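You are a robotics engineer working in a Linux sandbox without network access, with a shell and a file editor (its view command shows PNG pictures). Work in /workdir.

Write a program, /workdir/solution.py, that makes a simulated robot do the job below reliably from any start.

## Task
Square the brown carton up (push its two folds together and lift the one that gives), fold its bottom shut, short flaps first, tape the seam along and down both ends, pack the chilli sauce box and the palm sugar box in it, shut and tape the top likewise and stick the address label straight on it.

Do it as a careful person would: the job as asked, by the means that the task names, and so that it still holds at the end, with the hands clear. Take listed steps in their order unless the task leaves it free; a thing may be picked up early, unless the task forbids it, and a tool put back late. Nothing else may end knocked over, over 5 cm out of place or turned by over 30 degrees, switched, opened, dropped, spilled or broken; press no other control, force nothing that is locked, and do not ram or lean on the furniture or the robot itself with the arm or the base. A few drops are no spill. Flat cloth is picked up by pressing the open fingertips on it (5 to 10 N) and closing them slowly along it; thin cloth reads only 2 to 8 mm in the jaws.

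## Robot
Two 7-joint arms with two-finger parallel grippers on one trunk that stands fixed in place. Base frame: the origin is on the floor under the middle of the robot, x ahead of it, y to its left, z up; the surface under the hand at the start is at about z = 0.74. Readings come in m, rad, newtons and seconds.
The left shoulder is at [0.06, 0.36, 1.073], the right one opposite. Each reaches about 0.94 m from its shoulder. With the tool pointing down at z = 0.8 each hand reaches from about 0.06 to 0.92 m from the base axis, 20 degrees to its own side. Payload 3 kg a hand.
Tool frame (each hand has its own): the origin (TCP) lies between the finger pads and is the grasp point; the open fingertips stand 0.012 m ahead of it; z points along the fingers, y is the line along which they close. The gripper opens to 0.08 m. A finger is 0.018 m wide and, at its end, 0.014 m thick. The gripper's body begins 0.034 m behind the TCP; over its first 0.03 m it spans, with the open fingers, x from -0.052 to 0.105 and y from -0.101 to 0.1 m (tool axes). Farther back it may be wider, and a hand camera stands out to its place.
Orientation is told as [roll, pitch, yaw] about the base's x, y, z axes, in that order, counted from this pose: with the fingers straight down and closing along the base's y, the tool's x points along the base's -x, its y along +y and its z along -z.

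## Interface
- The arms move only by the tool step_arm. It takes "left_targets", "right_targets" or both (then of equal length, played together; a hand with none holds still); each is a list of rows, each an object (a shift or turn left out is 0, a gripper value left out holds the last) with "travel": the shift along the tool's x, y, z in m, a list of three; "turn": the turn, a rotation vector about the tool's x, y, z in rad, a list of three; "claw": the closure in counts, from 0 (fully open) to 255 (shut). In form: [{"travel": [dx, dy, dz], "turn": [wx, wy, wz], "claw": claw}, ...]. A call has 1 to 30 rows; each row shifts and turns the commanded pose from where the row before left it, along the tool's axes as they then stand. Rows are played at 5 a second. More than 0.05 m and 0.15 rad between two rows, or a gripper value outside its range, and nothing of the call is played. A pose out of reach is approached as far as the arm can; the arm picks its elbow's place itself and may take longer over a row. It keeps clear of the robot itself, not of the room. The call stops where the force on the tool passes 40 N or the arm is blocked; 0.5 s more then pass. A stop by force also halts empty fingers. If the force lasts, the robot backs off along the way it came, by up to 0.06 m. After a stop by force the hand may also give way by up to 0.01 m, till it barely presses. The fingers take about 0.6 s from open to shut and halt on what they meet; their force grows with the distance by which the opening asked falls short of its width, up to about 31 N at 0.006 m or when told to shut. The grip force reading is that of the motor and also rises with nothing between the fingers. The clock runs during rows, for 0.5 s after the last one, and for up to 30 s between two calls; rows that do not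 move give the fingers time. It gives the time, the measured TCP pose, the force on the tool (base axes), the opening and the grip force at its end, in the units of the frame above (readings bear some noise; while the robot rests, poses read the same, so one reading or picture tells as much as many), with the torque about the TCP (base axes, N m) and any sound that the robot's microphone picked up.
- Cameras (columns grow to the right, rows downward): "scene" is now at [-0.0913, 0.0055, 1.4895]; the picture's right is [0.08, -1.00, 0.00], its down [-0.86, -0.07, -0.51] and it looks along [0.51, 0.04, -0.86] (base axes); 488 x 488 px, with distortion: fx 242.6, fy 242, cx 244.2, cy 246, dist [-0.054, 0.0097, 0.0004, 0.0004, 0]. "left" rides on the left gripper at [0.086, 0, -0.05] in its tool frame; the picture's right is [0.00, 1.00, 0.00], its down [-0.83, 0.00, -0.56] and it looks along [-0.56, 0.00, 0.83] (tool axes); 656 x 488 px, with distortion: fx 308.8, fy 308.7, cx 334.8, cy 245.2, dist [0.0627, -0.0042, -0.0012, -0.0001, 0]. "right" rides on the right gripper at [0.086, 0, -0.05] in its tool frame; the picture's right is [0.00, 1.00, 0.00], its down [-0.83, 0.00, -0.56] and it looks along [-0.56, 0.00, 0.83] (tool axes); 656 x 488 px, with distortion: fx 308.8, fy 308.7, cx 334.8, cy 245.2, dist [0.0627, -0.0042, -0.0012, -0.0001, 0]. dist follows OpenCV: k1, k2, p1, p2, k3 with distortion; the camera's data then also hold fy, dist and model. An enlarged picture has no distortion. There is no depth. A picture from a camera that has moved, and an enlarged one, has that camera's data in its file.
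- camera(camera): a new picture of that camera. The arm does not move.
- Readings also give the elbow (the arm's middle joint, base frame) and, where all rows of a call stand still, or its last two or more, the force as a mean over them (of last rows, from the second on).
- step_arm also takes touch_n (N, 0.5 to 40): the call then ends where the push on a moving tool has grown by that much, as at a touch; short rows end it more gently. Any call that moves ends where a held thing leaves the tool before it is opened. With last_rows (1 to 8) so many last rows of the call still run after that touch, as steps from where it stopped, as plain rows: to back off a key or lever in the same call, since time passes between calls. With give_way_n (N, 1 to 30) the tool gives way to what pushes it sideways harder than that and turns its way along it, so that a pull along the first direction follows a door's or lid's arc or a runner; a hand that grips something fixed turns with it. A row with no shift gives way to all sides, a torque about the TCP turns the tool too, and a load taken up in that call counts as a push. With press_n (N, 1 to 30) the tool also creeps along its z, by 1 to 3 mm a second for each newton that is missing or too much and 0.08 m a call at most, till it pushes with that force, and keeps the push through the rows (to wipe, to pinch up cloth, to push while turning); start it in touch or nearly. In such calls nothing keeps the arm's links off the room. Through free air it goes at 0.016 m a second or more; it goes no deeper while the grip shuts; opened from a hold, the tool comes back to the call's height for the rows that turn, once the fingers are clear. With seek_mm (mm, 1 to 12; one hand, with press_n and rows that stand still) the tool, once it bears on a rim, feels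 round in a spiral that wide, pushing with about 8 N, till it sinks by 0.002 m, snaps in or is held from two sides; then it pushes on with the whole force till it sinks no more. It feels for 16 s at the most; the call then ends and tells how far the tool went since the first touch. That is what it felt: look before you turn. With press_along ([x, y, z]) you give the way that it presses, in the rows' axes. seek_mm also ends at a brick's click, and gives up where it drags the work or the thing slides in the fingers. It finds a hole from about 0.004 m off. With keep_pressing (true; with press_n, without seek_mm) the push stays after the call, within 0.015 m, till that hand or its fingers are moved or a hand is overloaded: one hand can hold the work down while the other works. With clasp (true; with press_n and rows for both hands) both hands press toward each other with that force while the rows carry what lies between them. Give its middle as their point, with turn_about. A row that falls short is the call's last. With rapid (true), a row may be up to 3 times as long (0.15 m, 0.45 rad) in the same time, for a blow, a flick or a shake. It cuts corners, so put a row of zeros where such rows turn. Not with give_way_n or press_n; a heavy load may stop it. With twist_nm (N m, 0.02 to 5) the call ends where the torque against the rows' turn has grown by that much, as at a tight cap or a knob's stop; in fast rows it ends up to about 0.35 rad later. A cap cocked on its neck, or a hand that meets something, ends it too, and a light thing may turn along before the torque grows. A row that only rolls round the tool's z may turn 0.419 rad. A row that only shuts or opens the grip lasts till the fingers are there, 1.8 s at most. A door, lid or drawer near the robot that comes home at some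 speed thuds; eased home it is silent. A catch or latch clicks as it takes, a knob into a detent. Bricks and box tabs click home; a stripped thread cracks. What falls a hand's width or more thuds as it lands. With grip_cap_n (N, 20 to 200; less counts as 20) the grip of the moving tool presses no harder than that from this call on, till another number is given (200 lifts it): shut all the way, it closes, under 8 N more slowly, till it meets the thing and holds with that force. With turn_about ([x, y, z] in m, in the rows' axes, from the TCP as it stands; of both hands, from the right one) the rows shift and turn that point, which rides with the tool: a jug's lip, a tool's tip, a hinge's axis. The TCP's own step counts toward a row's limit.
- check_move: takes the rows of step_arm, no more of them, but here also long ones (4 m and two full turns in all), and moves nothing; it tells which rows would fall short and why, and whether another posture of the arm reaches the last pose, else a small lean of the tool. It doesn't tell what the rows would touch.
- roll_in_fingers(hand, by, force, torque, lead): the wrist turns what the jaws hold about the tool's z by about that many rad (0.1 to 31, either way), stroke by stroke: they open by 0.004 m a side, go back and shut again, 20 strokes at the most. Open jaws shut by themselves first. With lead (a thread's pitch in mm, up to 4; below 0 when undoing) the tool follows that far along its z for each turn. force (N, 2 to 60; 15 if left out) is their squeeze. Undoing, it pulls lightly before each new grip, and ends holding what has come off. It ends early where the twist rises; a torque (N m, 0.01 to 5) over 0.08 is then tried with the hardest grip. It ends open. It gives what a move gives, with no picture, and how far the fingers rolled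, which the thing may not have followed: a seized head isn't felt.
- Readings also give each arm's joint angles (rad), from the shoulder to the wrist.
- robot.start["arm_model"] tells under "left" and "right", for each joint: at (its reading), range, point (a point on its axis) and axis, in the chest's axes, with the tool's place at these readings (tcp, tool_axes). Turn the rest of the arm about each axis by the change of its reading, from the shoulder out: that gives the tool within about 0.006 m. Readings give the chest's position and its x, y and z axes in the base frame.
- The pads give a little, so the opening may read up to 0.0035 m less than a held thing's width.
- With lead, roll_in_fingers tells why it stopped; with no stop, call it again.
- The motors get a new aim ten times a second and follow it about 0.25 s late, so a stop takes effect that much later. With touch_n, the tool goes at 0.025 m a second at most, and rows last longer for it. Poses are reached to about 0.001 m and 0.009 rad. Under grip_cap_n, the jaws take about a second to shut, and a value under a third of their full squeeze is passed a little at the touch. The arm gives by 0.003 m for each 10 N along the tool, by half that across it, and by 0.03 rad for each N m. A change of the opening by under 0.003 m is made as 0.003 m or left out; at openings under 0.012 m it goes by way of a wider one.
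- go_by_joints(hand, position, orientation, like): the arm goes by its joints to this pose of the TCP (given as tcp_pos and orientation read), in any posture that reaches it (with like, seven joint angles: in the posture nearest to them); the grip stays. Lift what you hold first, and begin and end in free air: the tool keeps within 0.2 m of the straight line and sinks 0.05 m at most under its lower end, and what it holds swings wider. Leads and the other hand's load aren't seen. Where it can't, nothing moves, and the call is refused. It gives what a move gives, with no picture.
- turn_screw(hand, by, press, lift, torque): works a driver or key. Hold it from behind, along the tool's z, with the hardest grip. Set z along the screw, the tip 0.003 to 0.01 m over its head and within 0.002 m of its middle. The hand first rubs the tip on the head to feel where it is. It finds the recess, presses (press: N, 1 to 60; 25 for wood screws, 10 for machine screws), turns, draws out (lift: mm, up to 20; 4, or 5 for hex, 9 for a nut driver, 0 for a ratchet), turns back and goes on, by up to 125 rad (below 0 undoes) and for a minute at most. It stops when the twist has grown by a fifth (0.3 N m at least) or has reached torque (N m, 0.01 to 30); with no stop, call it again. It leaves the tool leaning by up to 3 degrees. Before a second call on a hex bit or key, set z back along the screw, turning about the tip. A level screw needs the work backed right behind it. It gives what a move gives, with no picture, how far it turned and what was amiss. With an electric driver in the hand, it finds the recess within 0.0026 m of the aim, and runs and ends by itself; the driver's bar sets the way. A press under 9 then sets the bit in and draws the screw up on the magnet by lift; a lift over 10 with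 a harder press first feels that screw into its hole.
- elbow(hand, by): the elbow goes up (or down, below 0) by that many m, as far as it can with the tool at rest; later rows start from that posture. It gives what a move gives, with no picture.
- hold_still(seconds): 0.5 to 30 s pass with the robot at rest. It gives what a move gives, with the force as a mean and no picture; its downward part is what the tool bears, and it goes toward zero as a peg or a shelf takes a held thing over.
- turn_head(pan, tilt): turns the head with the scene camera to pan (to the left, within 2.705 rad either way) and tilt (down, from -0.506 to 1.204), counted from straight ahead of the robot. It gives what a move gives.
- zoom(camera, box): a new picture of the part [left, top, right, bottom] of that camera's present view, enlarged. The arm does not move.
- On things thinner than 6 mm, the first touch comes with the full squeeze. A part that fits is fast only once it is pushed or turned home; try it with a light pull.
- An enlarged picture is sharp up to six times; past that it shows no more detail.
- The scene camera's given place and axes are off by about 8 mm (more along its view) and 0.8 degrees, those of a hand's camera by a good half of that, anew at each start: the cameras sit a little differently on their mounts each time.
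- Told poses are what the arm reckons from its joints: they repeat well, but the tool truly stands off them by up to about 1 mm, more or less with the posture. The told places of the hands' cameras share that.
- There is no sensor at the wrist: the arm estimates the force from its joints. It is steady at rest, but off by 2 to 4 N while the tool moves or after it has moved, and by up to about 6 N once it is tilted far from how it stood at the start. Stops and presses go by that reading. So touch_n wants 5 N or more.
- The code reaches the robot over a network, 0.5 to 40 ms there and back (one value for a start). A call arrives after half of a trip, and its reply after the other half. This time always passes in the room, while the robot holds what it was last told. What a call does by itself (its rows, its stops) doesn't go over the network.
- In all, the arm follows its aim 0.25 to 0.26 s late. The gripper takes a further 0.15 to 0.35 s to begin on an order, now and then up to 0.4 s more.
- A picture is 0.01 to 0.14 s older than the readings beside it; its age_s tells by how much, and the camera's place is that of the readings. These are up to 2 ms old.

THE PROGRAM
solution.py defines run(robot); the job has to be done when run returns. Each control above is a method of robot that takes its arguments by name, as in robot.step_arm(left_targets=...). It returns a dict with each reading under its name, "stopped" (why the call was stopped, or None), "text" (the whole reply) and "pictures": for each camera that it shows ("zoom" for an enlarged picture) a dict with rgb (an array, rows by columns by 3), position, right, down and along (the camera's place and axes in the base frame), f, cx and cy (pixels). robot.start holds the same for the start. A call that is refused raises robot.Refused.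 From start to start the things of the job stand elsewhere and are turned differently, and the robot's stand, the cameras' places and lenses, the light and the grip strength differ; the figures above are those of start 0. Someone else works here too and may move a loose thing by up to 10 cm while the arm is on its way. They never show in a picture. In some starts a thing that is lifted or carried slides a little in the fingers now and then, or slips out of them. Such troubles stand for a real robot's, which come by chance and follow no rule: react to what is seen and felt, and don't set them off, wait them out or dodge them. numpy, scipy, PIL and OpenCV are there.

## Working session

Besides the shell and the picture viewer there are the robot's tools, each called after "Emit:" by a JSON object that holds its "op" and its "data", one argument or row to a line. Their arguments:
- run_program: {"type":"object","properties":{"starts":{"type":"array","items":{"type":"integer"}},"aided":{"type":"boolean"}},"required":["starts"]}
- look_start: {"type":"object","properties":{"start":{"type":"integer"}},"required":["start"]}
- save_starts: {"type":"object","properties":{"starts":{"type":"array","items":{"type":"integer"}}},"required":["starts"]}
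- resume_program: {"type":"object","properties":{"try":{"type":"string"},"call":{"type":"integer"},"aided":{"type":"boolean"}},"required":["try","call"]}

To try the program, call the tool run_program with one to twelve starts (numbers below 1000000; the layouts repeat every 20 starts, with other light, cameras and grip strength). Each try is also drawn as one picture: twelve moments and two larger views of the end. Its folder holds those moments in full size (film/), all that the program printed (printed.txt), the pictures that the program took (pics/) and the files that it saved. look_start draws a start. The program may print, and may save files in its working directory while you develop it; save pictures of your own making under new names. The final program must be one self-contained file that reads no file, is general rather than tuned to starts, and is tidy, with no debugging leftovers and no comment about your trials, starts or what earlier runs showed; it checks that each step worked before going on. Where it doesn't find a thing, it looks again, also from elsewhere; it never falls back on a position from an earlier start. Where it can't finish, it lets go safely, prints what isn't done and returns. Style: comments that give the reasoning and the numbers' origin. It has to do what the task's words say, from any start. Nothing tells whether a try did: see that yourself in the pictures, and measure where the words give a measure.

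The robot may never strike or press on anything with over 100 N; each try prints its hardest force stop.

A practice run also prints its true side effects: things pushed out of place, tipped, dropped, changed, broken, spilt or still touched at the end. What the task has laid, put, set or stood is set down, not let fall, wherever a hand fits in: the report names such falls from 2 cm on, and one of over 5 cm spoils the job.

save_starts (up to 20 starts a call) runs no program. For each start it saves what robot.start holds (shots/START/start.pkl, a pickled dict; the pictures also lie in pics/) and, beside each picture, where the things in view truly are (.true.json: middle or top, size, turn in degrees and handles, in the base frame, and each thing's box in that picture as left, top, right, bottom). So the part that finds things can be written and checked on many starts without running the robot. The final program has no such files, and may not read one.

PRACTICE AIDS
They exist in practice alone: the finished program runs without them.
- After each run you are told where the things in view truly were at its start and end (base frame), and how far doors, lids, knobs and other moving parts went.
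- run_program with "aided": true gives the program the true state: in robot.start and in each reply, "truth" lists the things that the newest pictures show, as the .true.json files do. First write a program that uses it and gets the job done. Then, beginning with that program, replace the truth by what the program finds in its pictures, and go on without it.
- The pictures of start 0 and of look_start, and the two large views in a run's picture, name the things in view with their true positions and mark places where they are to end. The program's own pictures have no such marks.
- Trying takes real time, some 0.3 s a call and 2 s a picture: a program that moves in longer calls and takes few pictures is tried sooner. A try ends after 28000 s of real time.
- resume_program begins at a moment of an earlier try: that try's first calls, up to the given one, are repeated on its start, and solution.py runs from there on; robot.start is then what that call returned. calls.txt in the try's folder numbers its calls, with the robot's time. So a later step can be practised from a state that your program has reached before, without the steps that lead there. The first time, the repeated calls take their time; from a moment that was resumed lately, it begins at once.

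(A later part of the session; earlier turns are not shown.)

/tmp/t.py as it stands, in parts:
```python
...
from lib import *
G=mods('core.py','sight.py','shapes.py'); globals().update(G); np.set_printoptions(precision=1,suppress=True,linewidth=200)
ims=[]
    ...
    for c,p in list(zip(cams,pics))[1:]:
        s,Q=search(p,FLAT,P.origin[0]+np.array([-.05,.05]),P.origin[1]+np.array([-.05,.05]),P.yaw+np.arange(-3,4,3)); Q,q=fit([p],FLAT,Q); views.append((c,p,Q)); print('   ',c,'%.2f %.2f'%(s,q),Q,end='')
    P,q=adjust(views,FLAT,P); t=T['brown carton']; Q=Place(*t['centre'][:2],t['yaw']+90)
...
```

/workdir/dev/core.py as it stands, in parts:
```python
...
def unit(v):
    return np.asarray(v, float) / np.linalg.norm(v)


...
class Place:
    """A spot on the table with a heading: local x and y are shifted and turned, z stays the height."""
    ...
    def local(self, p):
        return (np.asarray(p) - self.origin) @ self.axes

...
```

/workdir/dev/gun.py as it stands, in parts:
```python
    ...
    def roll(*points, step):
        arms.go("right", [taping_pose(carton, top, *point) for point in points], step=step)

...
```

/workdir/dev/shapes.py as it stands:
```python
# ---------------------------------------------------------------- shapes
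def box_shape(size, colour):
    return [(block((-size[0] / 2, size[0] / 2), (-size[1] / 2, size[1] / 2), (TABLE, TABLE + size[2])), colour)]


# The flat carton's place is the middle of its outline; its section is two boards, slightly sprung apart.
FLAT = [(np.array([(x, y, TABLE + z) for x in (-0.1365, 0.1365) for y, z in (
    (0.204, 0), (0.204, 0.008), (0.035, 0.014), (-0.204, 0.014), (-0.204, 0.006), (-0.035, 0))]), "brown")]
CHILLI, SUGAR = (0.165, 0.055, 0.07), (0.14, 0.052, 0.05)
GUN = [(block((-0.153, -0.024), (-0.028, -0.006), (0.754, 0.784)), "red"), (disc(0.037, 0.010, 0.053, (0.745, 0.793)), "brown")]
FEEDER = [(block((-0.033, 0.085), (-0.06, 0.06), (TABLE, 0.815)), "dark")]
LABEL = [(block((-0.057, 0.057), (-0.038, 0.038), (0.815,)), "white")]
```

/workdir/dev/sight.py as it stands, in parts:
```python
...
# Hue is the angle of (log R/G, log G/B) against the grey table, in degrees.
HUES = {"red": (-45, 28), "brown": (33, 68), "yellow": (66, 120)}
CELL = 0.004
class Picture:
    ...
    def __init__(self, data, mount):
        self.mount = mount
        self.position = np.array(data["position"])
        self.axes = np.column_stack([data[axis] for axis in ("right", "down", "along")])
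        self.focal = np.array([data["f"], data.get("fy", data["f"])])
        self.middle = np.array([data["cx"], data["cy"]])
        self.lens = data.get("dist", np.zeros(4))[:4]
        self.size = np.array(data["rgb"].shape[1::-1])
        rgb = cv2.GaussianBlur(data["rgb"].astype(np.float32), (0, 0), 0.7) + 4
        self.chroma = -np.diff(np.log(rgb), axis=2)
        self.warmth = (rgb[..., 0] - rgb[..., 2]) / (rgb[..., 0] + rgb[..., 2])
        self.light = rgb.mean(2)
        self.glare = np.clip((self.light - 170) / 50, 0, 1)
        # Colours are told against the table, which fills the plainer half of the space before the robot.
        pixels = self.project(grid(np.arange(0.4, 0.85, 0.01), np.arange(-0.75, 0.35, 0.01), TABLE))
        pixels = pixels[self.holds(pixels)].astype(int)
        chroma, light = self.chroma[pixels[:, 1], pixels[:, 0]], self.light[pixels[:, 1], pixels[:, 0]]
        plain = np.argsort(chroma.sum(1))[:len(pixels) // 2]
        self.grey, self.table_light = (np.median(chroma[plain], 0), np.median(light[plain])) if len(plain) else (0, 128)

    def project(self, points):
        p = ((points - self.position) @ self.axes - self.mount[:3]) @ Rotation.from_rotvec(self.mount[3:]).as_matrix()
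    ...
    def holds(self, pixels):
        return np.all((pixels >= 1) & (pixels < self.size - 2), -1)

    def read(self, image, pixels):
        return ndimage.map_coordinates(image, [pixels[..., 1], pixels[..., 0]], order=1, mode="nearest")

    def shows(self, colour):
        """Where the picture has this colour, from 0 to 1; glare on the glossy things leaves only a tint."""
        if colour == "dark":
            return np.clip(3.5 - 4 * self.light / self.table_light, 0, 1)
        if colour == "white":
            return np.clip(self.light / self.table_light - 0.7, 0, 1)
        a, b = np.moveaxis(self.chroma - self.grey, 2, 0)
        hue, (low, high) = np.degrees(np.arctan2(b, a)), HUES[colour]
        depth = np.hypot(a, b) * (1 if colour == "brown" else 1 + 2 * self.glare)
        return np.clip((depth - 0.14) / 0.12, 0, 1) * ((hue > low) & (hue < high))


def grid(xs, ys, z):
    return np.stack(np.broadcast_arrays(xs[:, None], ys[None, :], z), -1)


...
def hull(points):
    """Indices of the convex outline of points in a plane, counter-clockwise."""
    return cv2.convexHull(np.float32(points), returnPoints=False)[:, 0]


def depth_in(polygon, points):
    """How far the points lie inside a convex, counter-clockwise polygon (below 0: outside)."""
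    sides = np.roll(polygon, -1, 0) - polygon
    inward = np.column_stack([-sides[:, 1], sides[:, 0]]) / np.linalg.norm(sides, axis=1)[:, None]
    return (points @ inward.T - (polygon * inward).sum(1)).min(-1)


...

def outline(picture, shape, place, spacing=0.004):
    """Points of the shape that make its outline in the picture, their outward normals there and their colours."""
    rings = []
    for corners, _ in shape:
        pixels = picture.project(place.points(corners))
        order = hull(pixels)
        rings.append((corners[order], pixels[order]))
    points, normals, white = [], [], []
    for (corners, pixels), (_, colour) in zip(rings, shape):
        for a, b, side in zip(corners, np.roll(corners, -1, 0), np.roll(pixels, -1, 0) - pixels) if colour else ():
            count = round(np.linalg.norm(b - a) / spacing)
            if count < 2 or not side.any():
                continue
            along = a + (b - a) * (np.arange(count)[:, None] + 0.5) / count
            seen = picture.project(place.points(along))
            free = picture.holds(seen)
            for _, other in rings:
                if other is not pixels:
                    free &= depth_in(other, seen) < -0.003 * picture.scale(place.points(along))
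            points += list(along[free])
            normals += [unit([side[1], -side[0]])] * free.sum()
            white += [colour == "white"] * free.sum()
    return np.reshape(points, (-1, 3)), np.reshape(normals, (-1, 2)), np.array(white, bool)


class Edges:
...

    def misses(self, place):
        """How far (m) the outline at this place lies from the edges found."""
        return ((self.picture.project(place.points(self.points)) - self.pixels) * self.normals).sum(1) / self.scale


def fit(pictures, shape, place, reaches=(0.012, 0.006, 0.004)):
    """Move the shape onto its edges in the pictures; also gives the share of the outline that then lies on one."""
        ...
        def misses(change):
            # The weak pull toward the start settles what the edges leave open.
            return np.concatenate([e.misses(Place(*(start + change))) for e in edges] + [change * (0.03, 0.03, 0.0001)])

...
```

View /tmp/m.png

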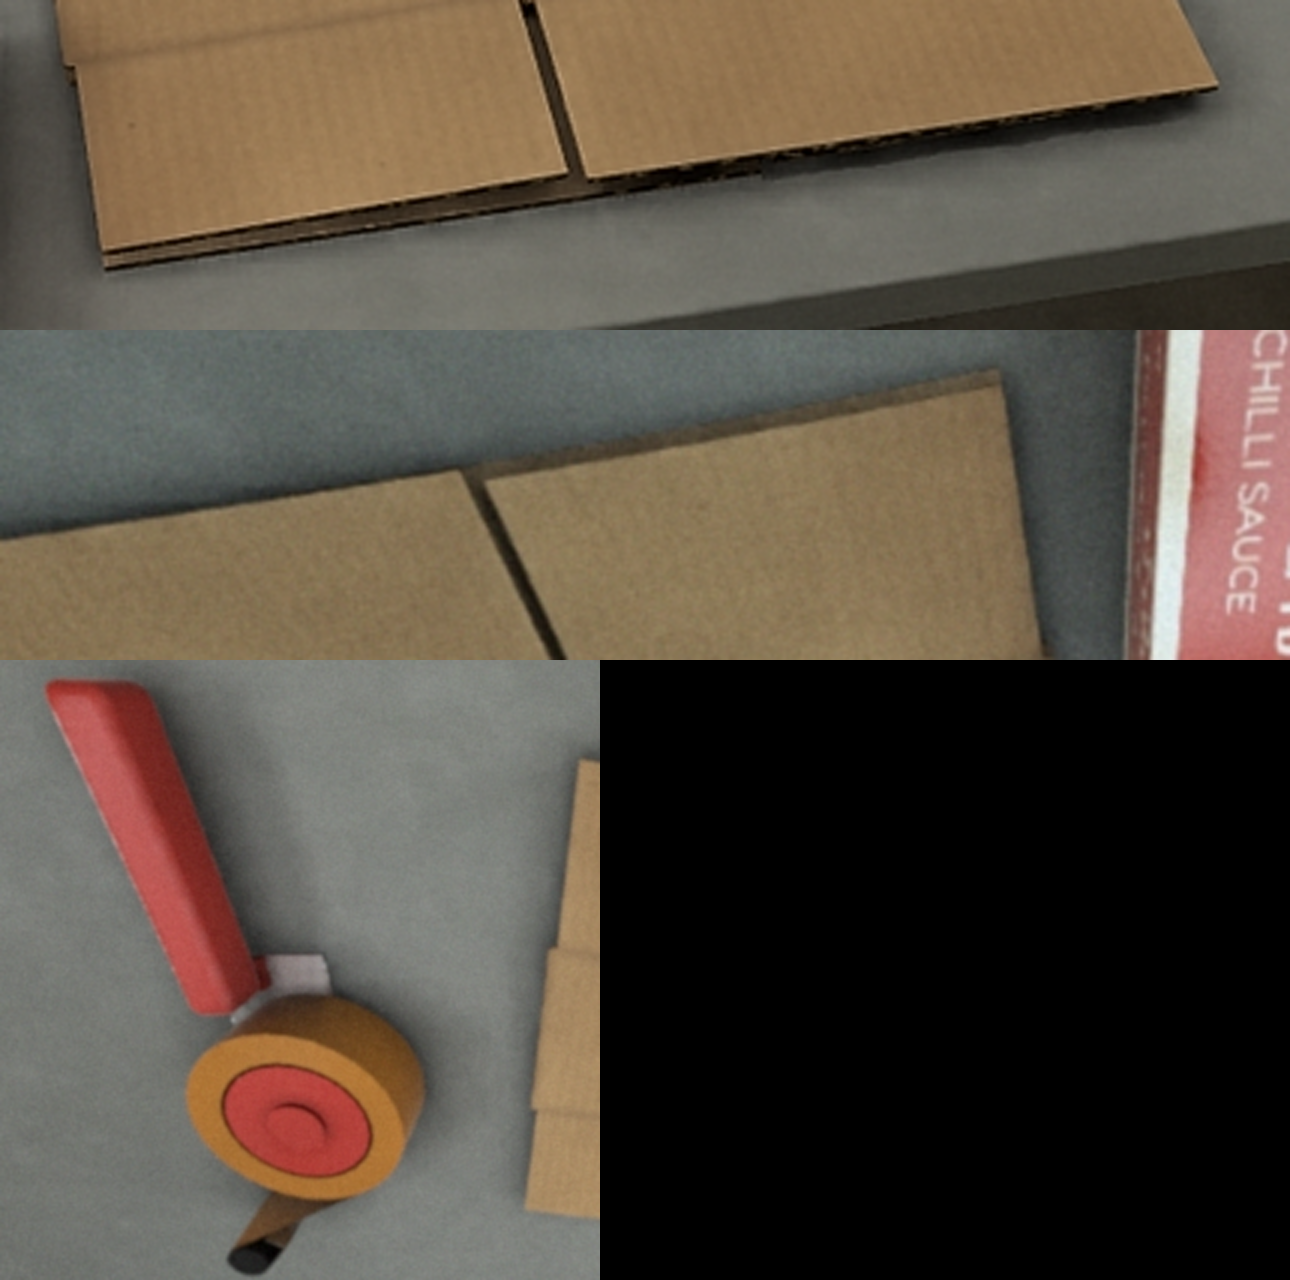

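```bash
cd /workdir/dev; python3 - <<'EOF'
s=open('sight.py').read()
s=s.replace('HUES = {"red": (-45, 28), "brown": (33, 68), "yellow": (66, 120)}','HUES = {"red": (-45, 28), "brown": (33, 68), "lit brown": (33, 68), "yellow": (66, 120)}')
s=s.replace('(1 if colour == "brown" else 1 + 2 * self.glare)','(1 if "brown" in colour else 1 + 2 * self.glare)')
s=s.replace('''def grid(xs''','''    def profiles(self, colour, lines):
        """Along lines of pixels that run out of a thing: a measure that falls by about 1 at its edge."""
        light, warmth = self.read(self.light, lines), self.read(self.warmth, lines) - self.grey_warmth
        if colour == "white":
            return 2 * light / light.max(1, keepdims=True)
        if colour == "lit brown":  # only the upper face counts, not the shaded board below it
            return 4 * warmth * light / light.max(1, keepdims=True)
        if colour == "brown":
            return 4 * warmth
        # The boxes' white print and stripes belong to them too.
        return np.clip(np.maximum(3 * warmth, 2.5 * np.log(light / light[:, -1:]) - 0.2), 0, 1)


def grid(xs''').replace('''(hue < high))


    def profiles''','''(hue < high))

    def profiles''')
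s=s.replace('''if len(plain) else (0, 128)
''','''if len(plain) else (0, 128)
        self.grey_warmth = np.tanh(np.sum(self.grey) / 2)
''')
i=s.index('def outline'); j=s.index('    def misses(self, place)')
s=s[:i]+'''def outline(picture, shape, place):
    """Points 4 mm apart on the shape's outline in the picture, their outward normals there and their colours."""
    rings = []
    for corners, _ in shape:
        pixels = picture.project(place.points(corners))
        order = hull(pixels)
        rings.append((corners[order], pixels[order]))
    points, normals, colours = [], [], []
    for (corners, pixels), (_, colour) in zip(rings, shape):
        for a, b, side in zip(corners, np.roll(corners, -1, 0), np.roll(pixels, -1, 0) - pixels) if colour else ():
            count = round(np.linalg.norm(b - a) / CELL)
            if count < 2 or not side.any():
                continue
            along, normal = a + (b - a) * (np.arange(count)[:, None] + 0.5) / count, unit([side[1], -side[0]])
            seen, out = picture.project(place.points(along)), picture.scale(place.points(along))[:, None] * normal
            free = picture.holds(seen)
            for other in (ring for _, ring in rings if ring is not pixels):
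                free &= (depth_in(other, seen + 0.0005 * out) < 0) & (depth_in(other, seen + 0.008 * out) < 0)
            points += list(along[free])
            normals += [normal] * free.sum()
            colours += [colour] * free.sum()
    return np.reshape(points, (-1, 3)), np.reshape(normals, (-1, 2)), np.array(colours)


class Edges:
    """Where the picture has the steepest edge within `reach` (m) of each point of a shape's outline."""

    def __init__(self, picture, shape, place, reach):
        points, normals, colours = outline(picture, shape, place)
        self.picture, self.count = picture, len(points)
        pixels, scale = picture.project(place.points(points)), picture.scale(place.points(points))
        steps = np.linspace(-1.25, 1.25, 41) * np.maximum(reach * scale, 3)[:, None]
        lines = pixels[:, None] + steps[..., None] * normals[:, None]
        profile = np.zeros(steps.shape)
        for colour in set(colours):
            profile[colours == colour] = picture.profiles(colour, lines[colours == colour])
        fall = -ndimage.gaussian_filter1d(profile, 1.5, axis=1, order=1, mode="nearest")
        rows, peak = np.arange(len(points)), 4 + fall[:, 4:-4].argmax(1)
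        before, top, after = (fall[rows, peak + i] for i in (-1, 0, 1))
        offset = steps[rows, peak] + (steps[:, 1] - steps[:, 0]) * (after - before) / np.maximum(2 * (2 * top - before - after), 1e-6)
        contrast = profile[rows, np.maximum(peak - 8, 0)] - profile[rows, np.minimum(peak + 8, 40)]
        found = (contrast > 0.2) & (top >= before) & (top >= after)
        self.points, self.normals, self.scale = points[found], normals[found], scale[found]
        self.pixels = (pixels + offset[:, None] * normals)[found]

'''+s[j:]
open('sight.py','w').write(s)
s=open('shapes.py').read()
i=s.index('# The flat'); j=s.index('CHILLI, SUGAR')
s=s[:i]+'''def panel(half, ys):
    """A part of the flat carton's upper face, which rises by 6 mm from the left fold to the crease."""
    return np.array([(x, y, np.interp(y, (0.035, 0.205), (0.754, 0.748))) for x in (-half, half) for y in ys]), "lit brown"


# The flat carton's place is the middle of its outline: a long and a short panel with their flaps, and the walls.
FLAT = [panel(0.137, (-0.2025, 0.0325)), panel(0.133, (0.0375, 0.2025)), panel(0.0505, (-0.205, 0.035, 0.205))]
'''+s[j:]
open('shapes.py','w').write(s)
s=open('/tmp/t.py').read()
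s=s.replace("    print()\n","""    F,q=fit(pics[:1],FLAT,P); print(' full-zoom',(F.origin-P.origin)[:2]*1000)
    for i,(c,p,_) in enumerate(views):
        e=Edges(p,FLAT,P,0.004); m=e.misses(P)*1000; x,y=e.points[:,0],e.points[:,1]
        g=[(x<-.136),(x>.136),(abs(x+.133)<1e-4),(abs(x-.133)<1e-4),abs(y+.2025)<1e-4,abs(y+.205)<1e-4,abs(y-.2025)<1e-4,abs(y-.205)<1e-4]
        RES.setdefault(i,[]).append([np.median(m[k]) if k.any() else np.nan for k in g])
    for name,sh,yaws in(('address label',LABEL,[0]),('red tape gun',GUN,[0])):
        t=T.get(name)
        if not t: continue
        B0=Place(*t['centre'][:2],t['yaw']+(90 if 'label' in name else 0))
        for p in (pics[0],pics[4 if 'label' in name else 5]):
            B,q=fit([p],sh,B0); print('     ',name,'%.2f'%q,B0.local(B.origin)[:2]*1000,'%.1f'%(B.yaw-B0.yaw),end='')
    print()
""").replace("ims=[]\n","ims=[]; RES={}\n")+"\nfor i in RES: print(i,np.nanmean(RES[i],0))"
s=s.replace("; print('   ',c,'%.2f %.2f'%(s,q),Q,end='')","; print('  %.2f %.2f'%(s,q),end='')")
open('/tmp/t.py','w').write(s)
EOF
python3 -W ignore /tmp/t.py
```

```text
  0.55 0.99  0.57 0.99  0.54 0.48  0.54 0.92  0.53 0.39
 100 q 0.94 local [ -0.8 -86.7] yaw -0.28 {'scene': array([-1.4, -0.8, -0.5,  0. ,  0.1,  0.5]), 'left': array([ 9.2,  2. , -1.9,  0.1,  0.1,  0. ]), 'right': array([ 0.8,  7.6, -2.6, -0.3,  0.1,  0.7])} 1.3s
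      chilli sauce box 0.90 0.43 [8.9 3.6] 2.8      palm sugar box 0.86 0.69 [7.2 0.9] 0.7 full-zoom [1.5 1.1]
      address label 0.64 [3.8 3.1] 1.4      address label 1.00 [ 1.9 -2.1] 0.3      red tape gun 0.71 [ 2.3 -4.6] -2.0      red tape gun 0.65 [-3.2 -0.5] -0.3
  0.46 0.49  0.55 0.53  0.57 0.99  0.54 0.72  0.54 1.00
 104 q 0.97 local [  0.9 -84.6] yaw 0.02 {'scene': array([ 7.7,  3.3,  7.9, -0.9,  0.2, -0.8]), 'left': array([ 0.9,  1.4, -3.7, -0.5, -0.1, -0.2]), 'right': array([ 5.1, -3.5,  1.1, -0.4,  0.1, -0.1])} 1.3s
      chilli sauce box 0.92 0.66 [4.4 2.3] -0.3      palm sugar box 0.95 0.84 [6.2 0.3] -0.1 full-zoom [0.7 1.1]
      address label 0.70 [3.1 2.8] -0.3      address label 0.95 [0.3 1.1] 0.2      red tape gun 0.80 [ 6.3 -2.2] -1.2      red tape gun 0.74 [ 2. -0.] -0.1
  0.49 0.45  0.53 0.99  0.44 0.89  0.51 0.91  0.53 1.00
 110 q 0.91 local [ -0.6 -84.6] yaw 0.00 {'scene': array([ 8.8,  2.1,  7.2, -0.4,  0.1, -0.7]), 'left': array([ 4.1, -1.4, -3.6,  0.2,  0.1,  0.4]), 'right': array([-1.8,  1.8,  3.2, -0.1, -0.1,  0.1])} 1.6s
      chilli sauce box 0.92 0.86 [ 4.5 -0.1] -0.6      palm sugar box 0.72 0.63 [3.6 3.4] 1.8 full-zoom [1.4 0.7]
      address label 0.80 [0.1 1.3] -0.0      address label 0.79 [-1.2 -0.2] 0.1
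  0.57 0.79  0.57 1.00  0.55 0.48  0.57 0.99  0.55 0.44
 117 q 0.99 local [ -0.5 -86.1] yaw -0.25 {'scene': array([ 0.9, -3.3, -4.2,  0.2, -0.1, -0.6]), 'left': array([ 1.2, -4.4, -3.1, -0.1, -0.1,  0.1]), 'right': array([ 1.1,  2.6, -4.4, -0.2,  0.1, -0. ])} 1.2s
      chilli sauce box 0.85 0.75 [ 4.4 -1.8] -0.9      palm sugar box 0.94 0.95 [ 3.2 -0. ] 1.0 full-zoom [1.3 0.6]
      address label 0.70 [ 0.  -1.4] 0.7      address label 0.86 [-0.7 -0.8] 0.1      red tape gun 0.77 [ 7.1 -1.8] -1.3      red tape gun 0.79 [ 1.1 -0.7] 0.7
  0.51 0.47  0.51 0.94  0.53 0.49  0.53 0.96  0.51 0.45
 119 q 0.95 local [  0.4 -85.4] yaw -0.71 {'scene': array([ -9.1,  -5.3, -12. ,   0.5,   0.7,   0.3]), 'left': array([-0.4,  0.3,  3.2, -0.1, -0.4,  0. ]), 'right': array([-0.6, -0.7, -6.2, -0.3,  0.3,  0.1])} 1.3s
      chilli sauce box 0.94 0.67 [9.2 1.3] -0.2      palm sugar box 0.80 0.71 [ 5.7 -0.8] 0.2 full-zoom [1.4 0.5]
      address label 0.70 [ 3.1 -0.6] -1.6      address label 0.82 [3.2 0.5] -0.4      red tape gun 0.69 [ 5.4 -2.4] -2.3      red tape gun 0.73 [-0.5  1.2] 0.4
0 [-0.  -0.   0.   0.   0.3 -0.4  0.5 -1.1]
1 [ 0.3  0.3 -0.2 -0.3 -0.2 -0.6  0.4 -1.4]
2 [ 0.   0.1 -0.3 -0.7  0.6 -1.2  0.1  0.1]
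3 [ 0.3  0.2  0.3  0.4  0.  -0.1  0.5 -0.9]
4 [ 0.2  0.1 -0.   0.2  0.4 -1.   0.1 -0.4]
```

```bash
cd /workdir/dev; wc -l *.py; cat mk.sh; cat core.py
```

```text
   88 base.py
   31 boxes.py
  133 carton.py
  190 core.py
   46 dbg.py
   57 dry.py
   40 e1.py
   65 e2.py
   49 e3.py
   84 flaps.py
   75 gun.py
   41 kin.py
    9 label.py
   19 lib.py
   13 mont.py
   16 shapes.py
  230 sight.py
   14 sq.py
   11 sq17.py
   18 truth.py
   44 vis.py
 1273 total
#!/bin/bash
# mk.sh files... -> solution.py
cd /workdir/dev; for f in "$@"; do cat $f; echo; echo; done > /workdir/solution.py; python3 -m py_compile /workdir/solution.py && wc -l /workdir/solution.py
import cv2
import numpy as np
from scipy import ndimage, optimize
from scipy.spatial.transform import Rotation

X, Y, Z = np.eye(3)
HANDS = ("left", "right")
TABLE = 0.74
TIP = 0.012  # the fingertips stand this far ahead of the TCP
OPEN, SHUT = 0, 255


class Trouble(Exception):
    """A step did not come out as it should."""


class Slipped(Trouble):
    """The held thing left the fingers."""


# ---------------------------------------------------------------- geometry

def sin(degrees):
    return np.sin(np.radians(degrees))


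def cos(degrees):
    return np.cos(np.radians(degrees))


def unit(v):
    return np.asarray(v, float) / np.linalg.norm(v)


def rot(axis, degrees):
    return Rotation.from_rotvec(unit(axis) * np.radians(degrees)).as_matrix()


def wrap(degrees, period=360):
    return (degrees + period / 2) % period - period / 2


def at_height(p, z):
    return np.array([p[0], p[1], z])


def down(yaw=0):
    """Fingers straight down; at yaw 0 they close along y and the camera is on the robot's side."""
    return rot(Z, yaw) @ np.diag([-1.0, 1.0, -1.0])


def leaning(outward, lean):
    """Wrist leant `lean` degrees toward the level direction `outward`, camera on that side."""
    z = -cos(lean) * Z - sin(lean) * outward
    x = cos(lean) * outward - sin(lean) * Z
    return np.column_stack([x, np.cross(z, x), z])


def claw(opening):
    return int(round(255 * (1 - opening / 0.08)))


class Place:
    """A spot on the table with a heading: local x and y are shifted and turned, z stays the height."""

    def __init__(self, x, y, yaw=0.0):
        self.origin = np.array([x, y, 0.0])
        self.yaw = yaw
        self.axes = rot(Z, yaw)

    def __call__(self, *p):
        return self.origin + self.axes @ np.ravel(p)

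    def points(self, local):
        return self.origin + local @ self.axes.T

    def local(self, p):
        return (np.asarray(p) - self.origin) @ self.axes

    def way(self, poses):
        return [(self(p), self.axes @ R, *rest) for p, R, *rest in poses]

    def toward(self, other, share):
        spot = self.origin + share * (other.origin - self.origin)
        return Place(*spot[:2], self.yaw + share * (other.yaw - self.yaw))

    def turned(self, degrees):
        return Place(*self.origin[:2], self.yaw + degrees)

    def __repr__(self):
        return f"({self.origin[0]:.4f}, {self.origin[1]:.4f}, {self.yaw:.1f} deg)"


# ---------------------------------------------------------------- motion

class Arms:
    """Turns poses in the base frame into the relative rows of step_arm."""

    def __init__(self, robot):
        self.robot = robot
        self.reading = robot.start
        self.aim = {hand: self.pose(hand) for hand in HANDS}

    def pose(self, hand):
        turn = Rotation.from_euler("xyz", self.reading[hand + "_orientation"]).as_matrix()
        return np.array(self.reading[hand + "_tcp_pos"]), turn @ down()

    def force(self, hand):
        return np.array(self.reading[hand + "_contact_force"])

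    def width(self, hand):
        return self.reading[hand + "_width"]

    def heard(self, sound):
        return any(sound in line for line in self.reading["text"].splitlines() if line.startswith("heard"))

    def move(self, left=None, right=None, step=0.045, turn=0.14, **options):
        """Go through the poses (position, axes[, claw]) in straight lines, both hands in step.

        `step` (m) and `turn` (rad) are the longest row, at 5 rows a second.  Returns True where
        an asked-for touch ended the move; any other stop, or falling short, raises Trouble.
        """
        ways = {hand: way if isinstance(way, list) else [way]
                for hand, way in zip(HANDS, (left, right)) if way is not None}
        rows = {hand: [] for hand in ways}
        poses = {hand: [self.aim[hand]] for hand in ways}
        for goals in zip(*ways.values()):
            legs = []
            for hand, goal in zip(ways, goals):
                p, R = poses[hand][-1]
                legs.append((hand, p, R, goal[0] - p, Rotation.from_matrix(R.T @ goal[1]).as_rotvec(), goal[2:]))
            count = max(max(np.linalg.norm(leg[3]) / step, np.linalg.norm(leg[4]) / turn) for leg in legs)
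            count = max(1, int(np.ceil(count - 1e-6)))
            for hand, p, R, shift, spin, closure in legs:
                for i in range(1, count + 1):
                    row = {"travel": (poses[hand][-1][1].T @ shift / count).tolist(), "turn": (spin / count).tolist()}
                    if closure and i == 1:
                        row["claw"] = int(closure[0])
                    rows[hand].append(row)
                    poses[hand].append((p + shift * i / count, R @ Rotation.from_rotvec(spin * i / count).as_matrix()))
        total = len(next(iter(rows.values())))
        for first in range(0, total, 30):
            self.reading = self.robot.step_arm(
                **{hand + "_targets": rows[hand][first:first + 30] for hand in ways}, **options)
            stopped = self.reading["stopped"]
            for hand in ways:
                self.aim[hand] = poses[hand][min(first + 30, total)]
            short = {hand: line for hand in ways for line in self.reading["text"].splitlines()
                     if line.startswith(hand + " hand out of reach") and self.off_aim(hand)}
            for hand in (ways if stopped else short):
                self.aim[hand] = self.pose(hand)
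            if stopped and "left the tool" in stopped:
                raise Slipped(stopped)
            if stopped and "touch_n" in options:
                return True
            if stopped or short:
                raise Trouble(stopped or " ".join(short.values()))
        return False

    def swing(self, hand, pose, like):
        """Go by the joints, into the posture nearest to `like`, so that what follows starts well within their range."""
        turn = Rotation.from_matrix(pose[1] @ down().T).as_euler("xyz")
        try:
            self.reading = self.robot.go_by_joints(hand=hand, position=pose[0].tolist(), orientation=turn.tolist(), like=list(like))
        except self.robot.Refused as refusal:
            raise Trouble(str(refusal))
        self.aim[hand] = self.pose(hand)
        if self.reading["stopped"]:
            raise Trouble(self.reading["stopped"])

    def off_aim(self, hand):
        (p, R), (aim_p, aim_R) = self.pose(hand), self.aim[hand]
        return np.linalg.norm(p - aim_p) > 0.003 or Rotation.from_matrix(R.T @ aim_R).magnitude() > 0.03

    def go(self, hand, way, **options):
        return self.move(**{hand: way}, **options)

    def shifted(self, hand, by, *closure):
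        p, R = self.aim[hand]
        return (p + by, R, *closure)

    def shift(self, hand, by, **options):
        return self.go(hand, self.shifted(hand, by), **options)

    def grip(self, hand, closure, **options):
        self.reading = self.robot.step_arm(**{hand + "_targets": [{"claw": int(closure)}]}, **options)
        return self.width(hand)

    def rest(self, seconds=0.5):
        self.reading = self.robot.hold_still(seconds=seconds)
```

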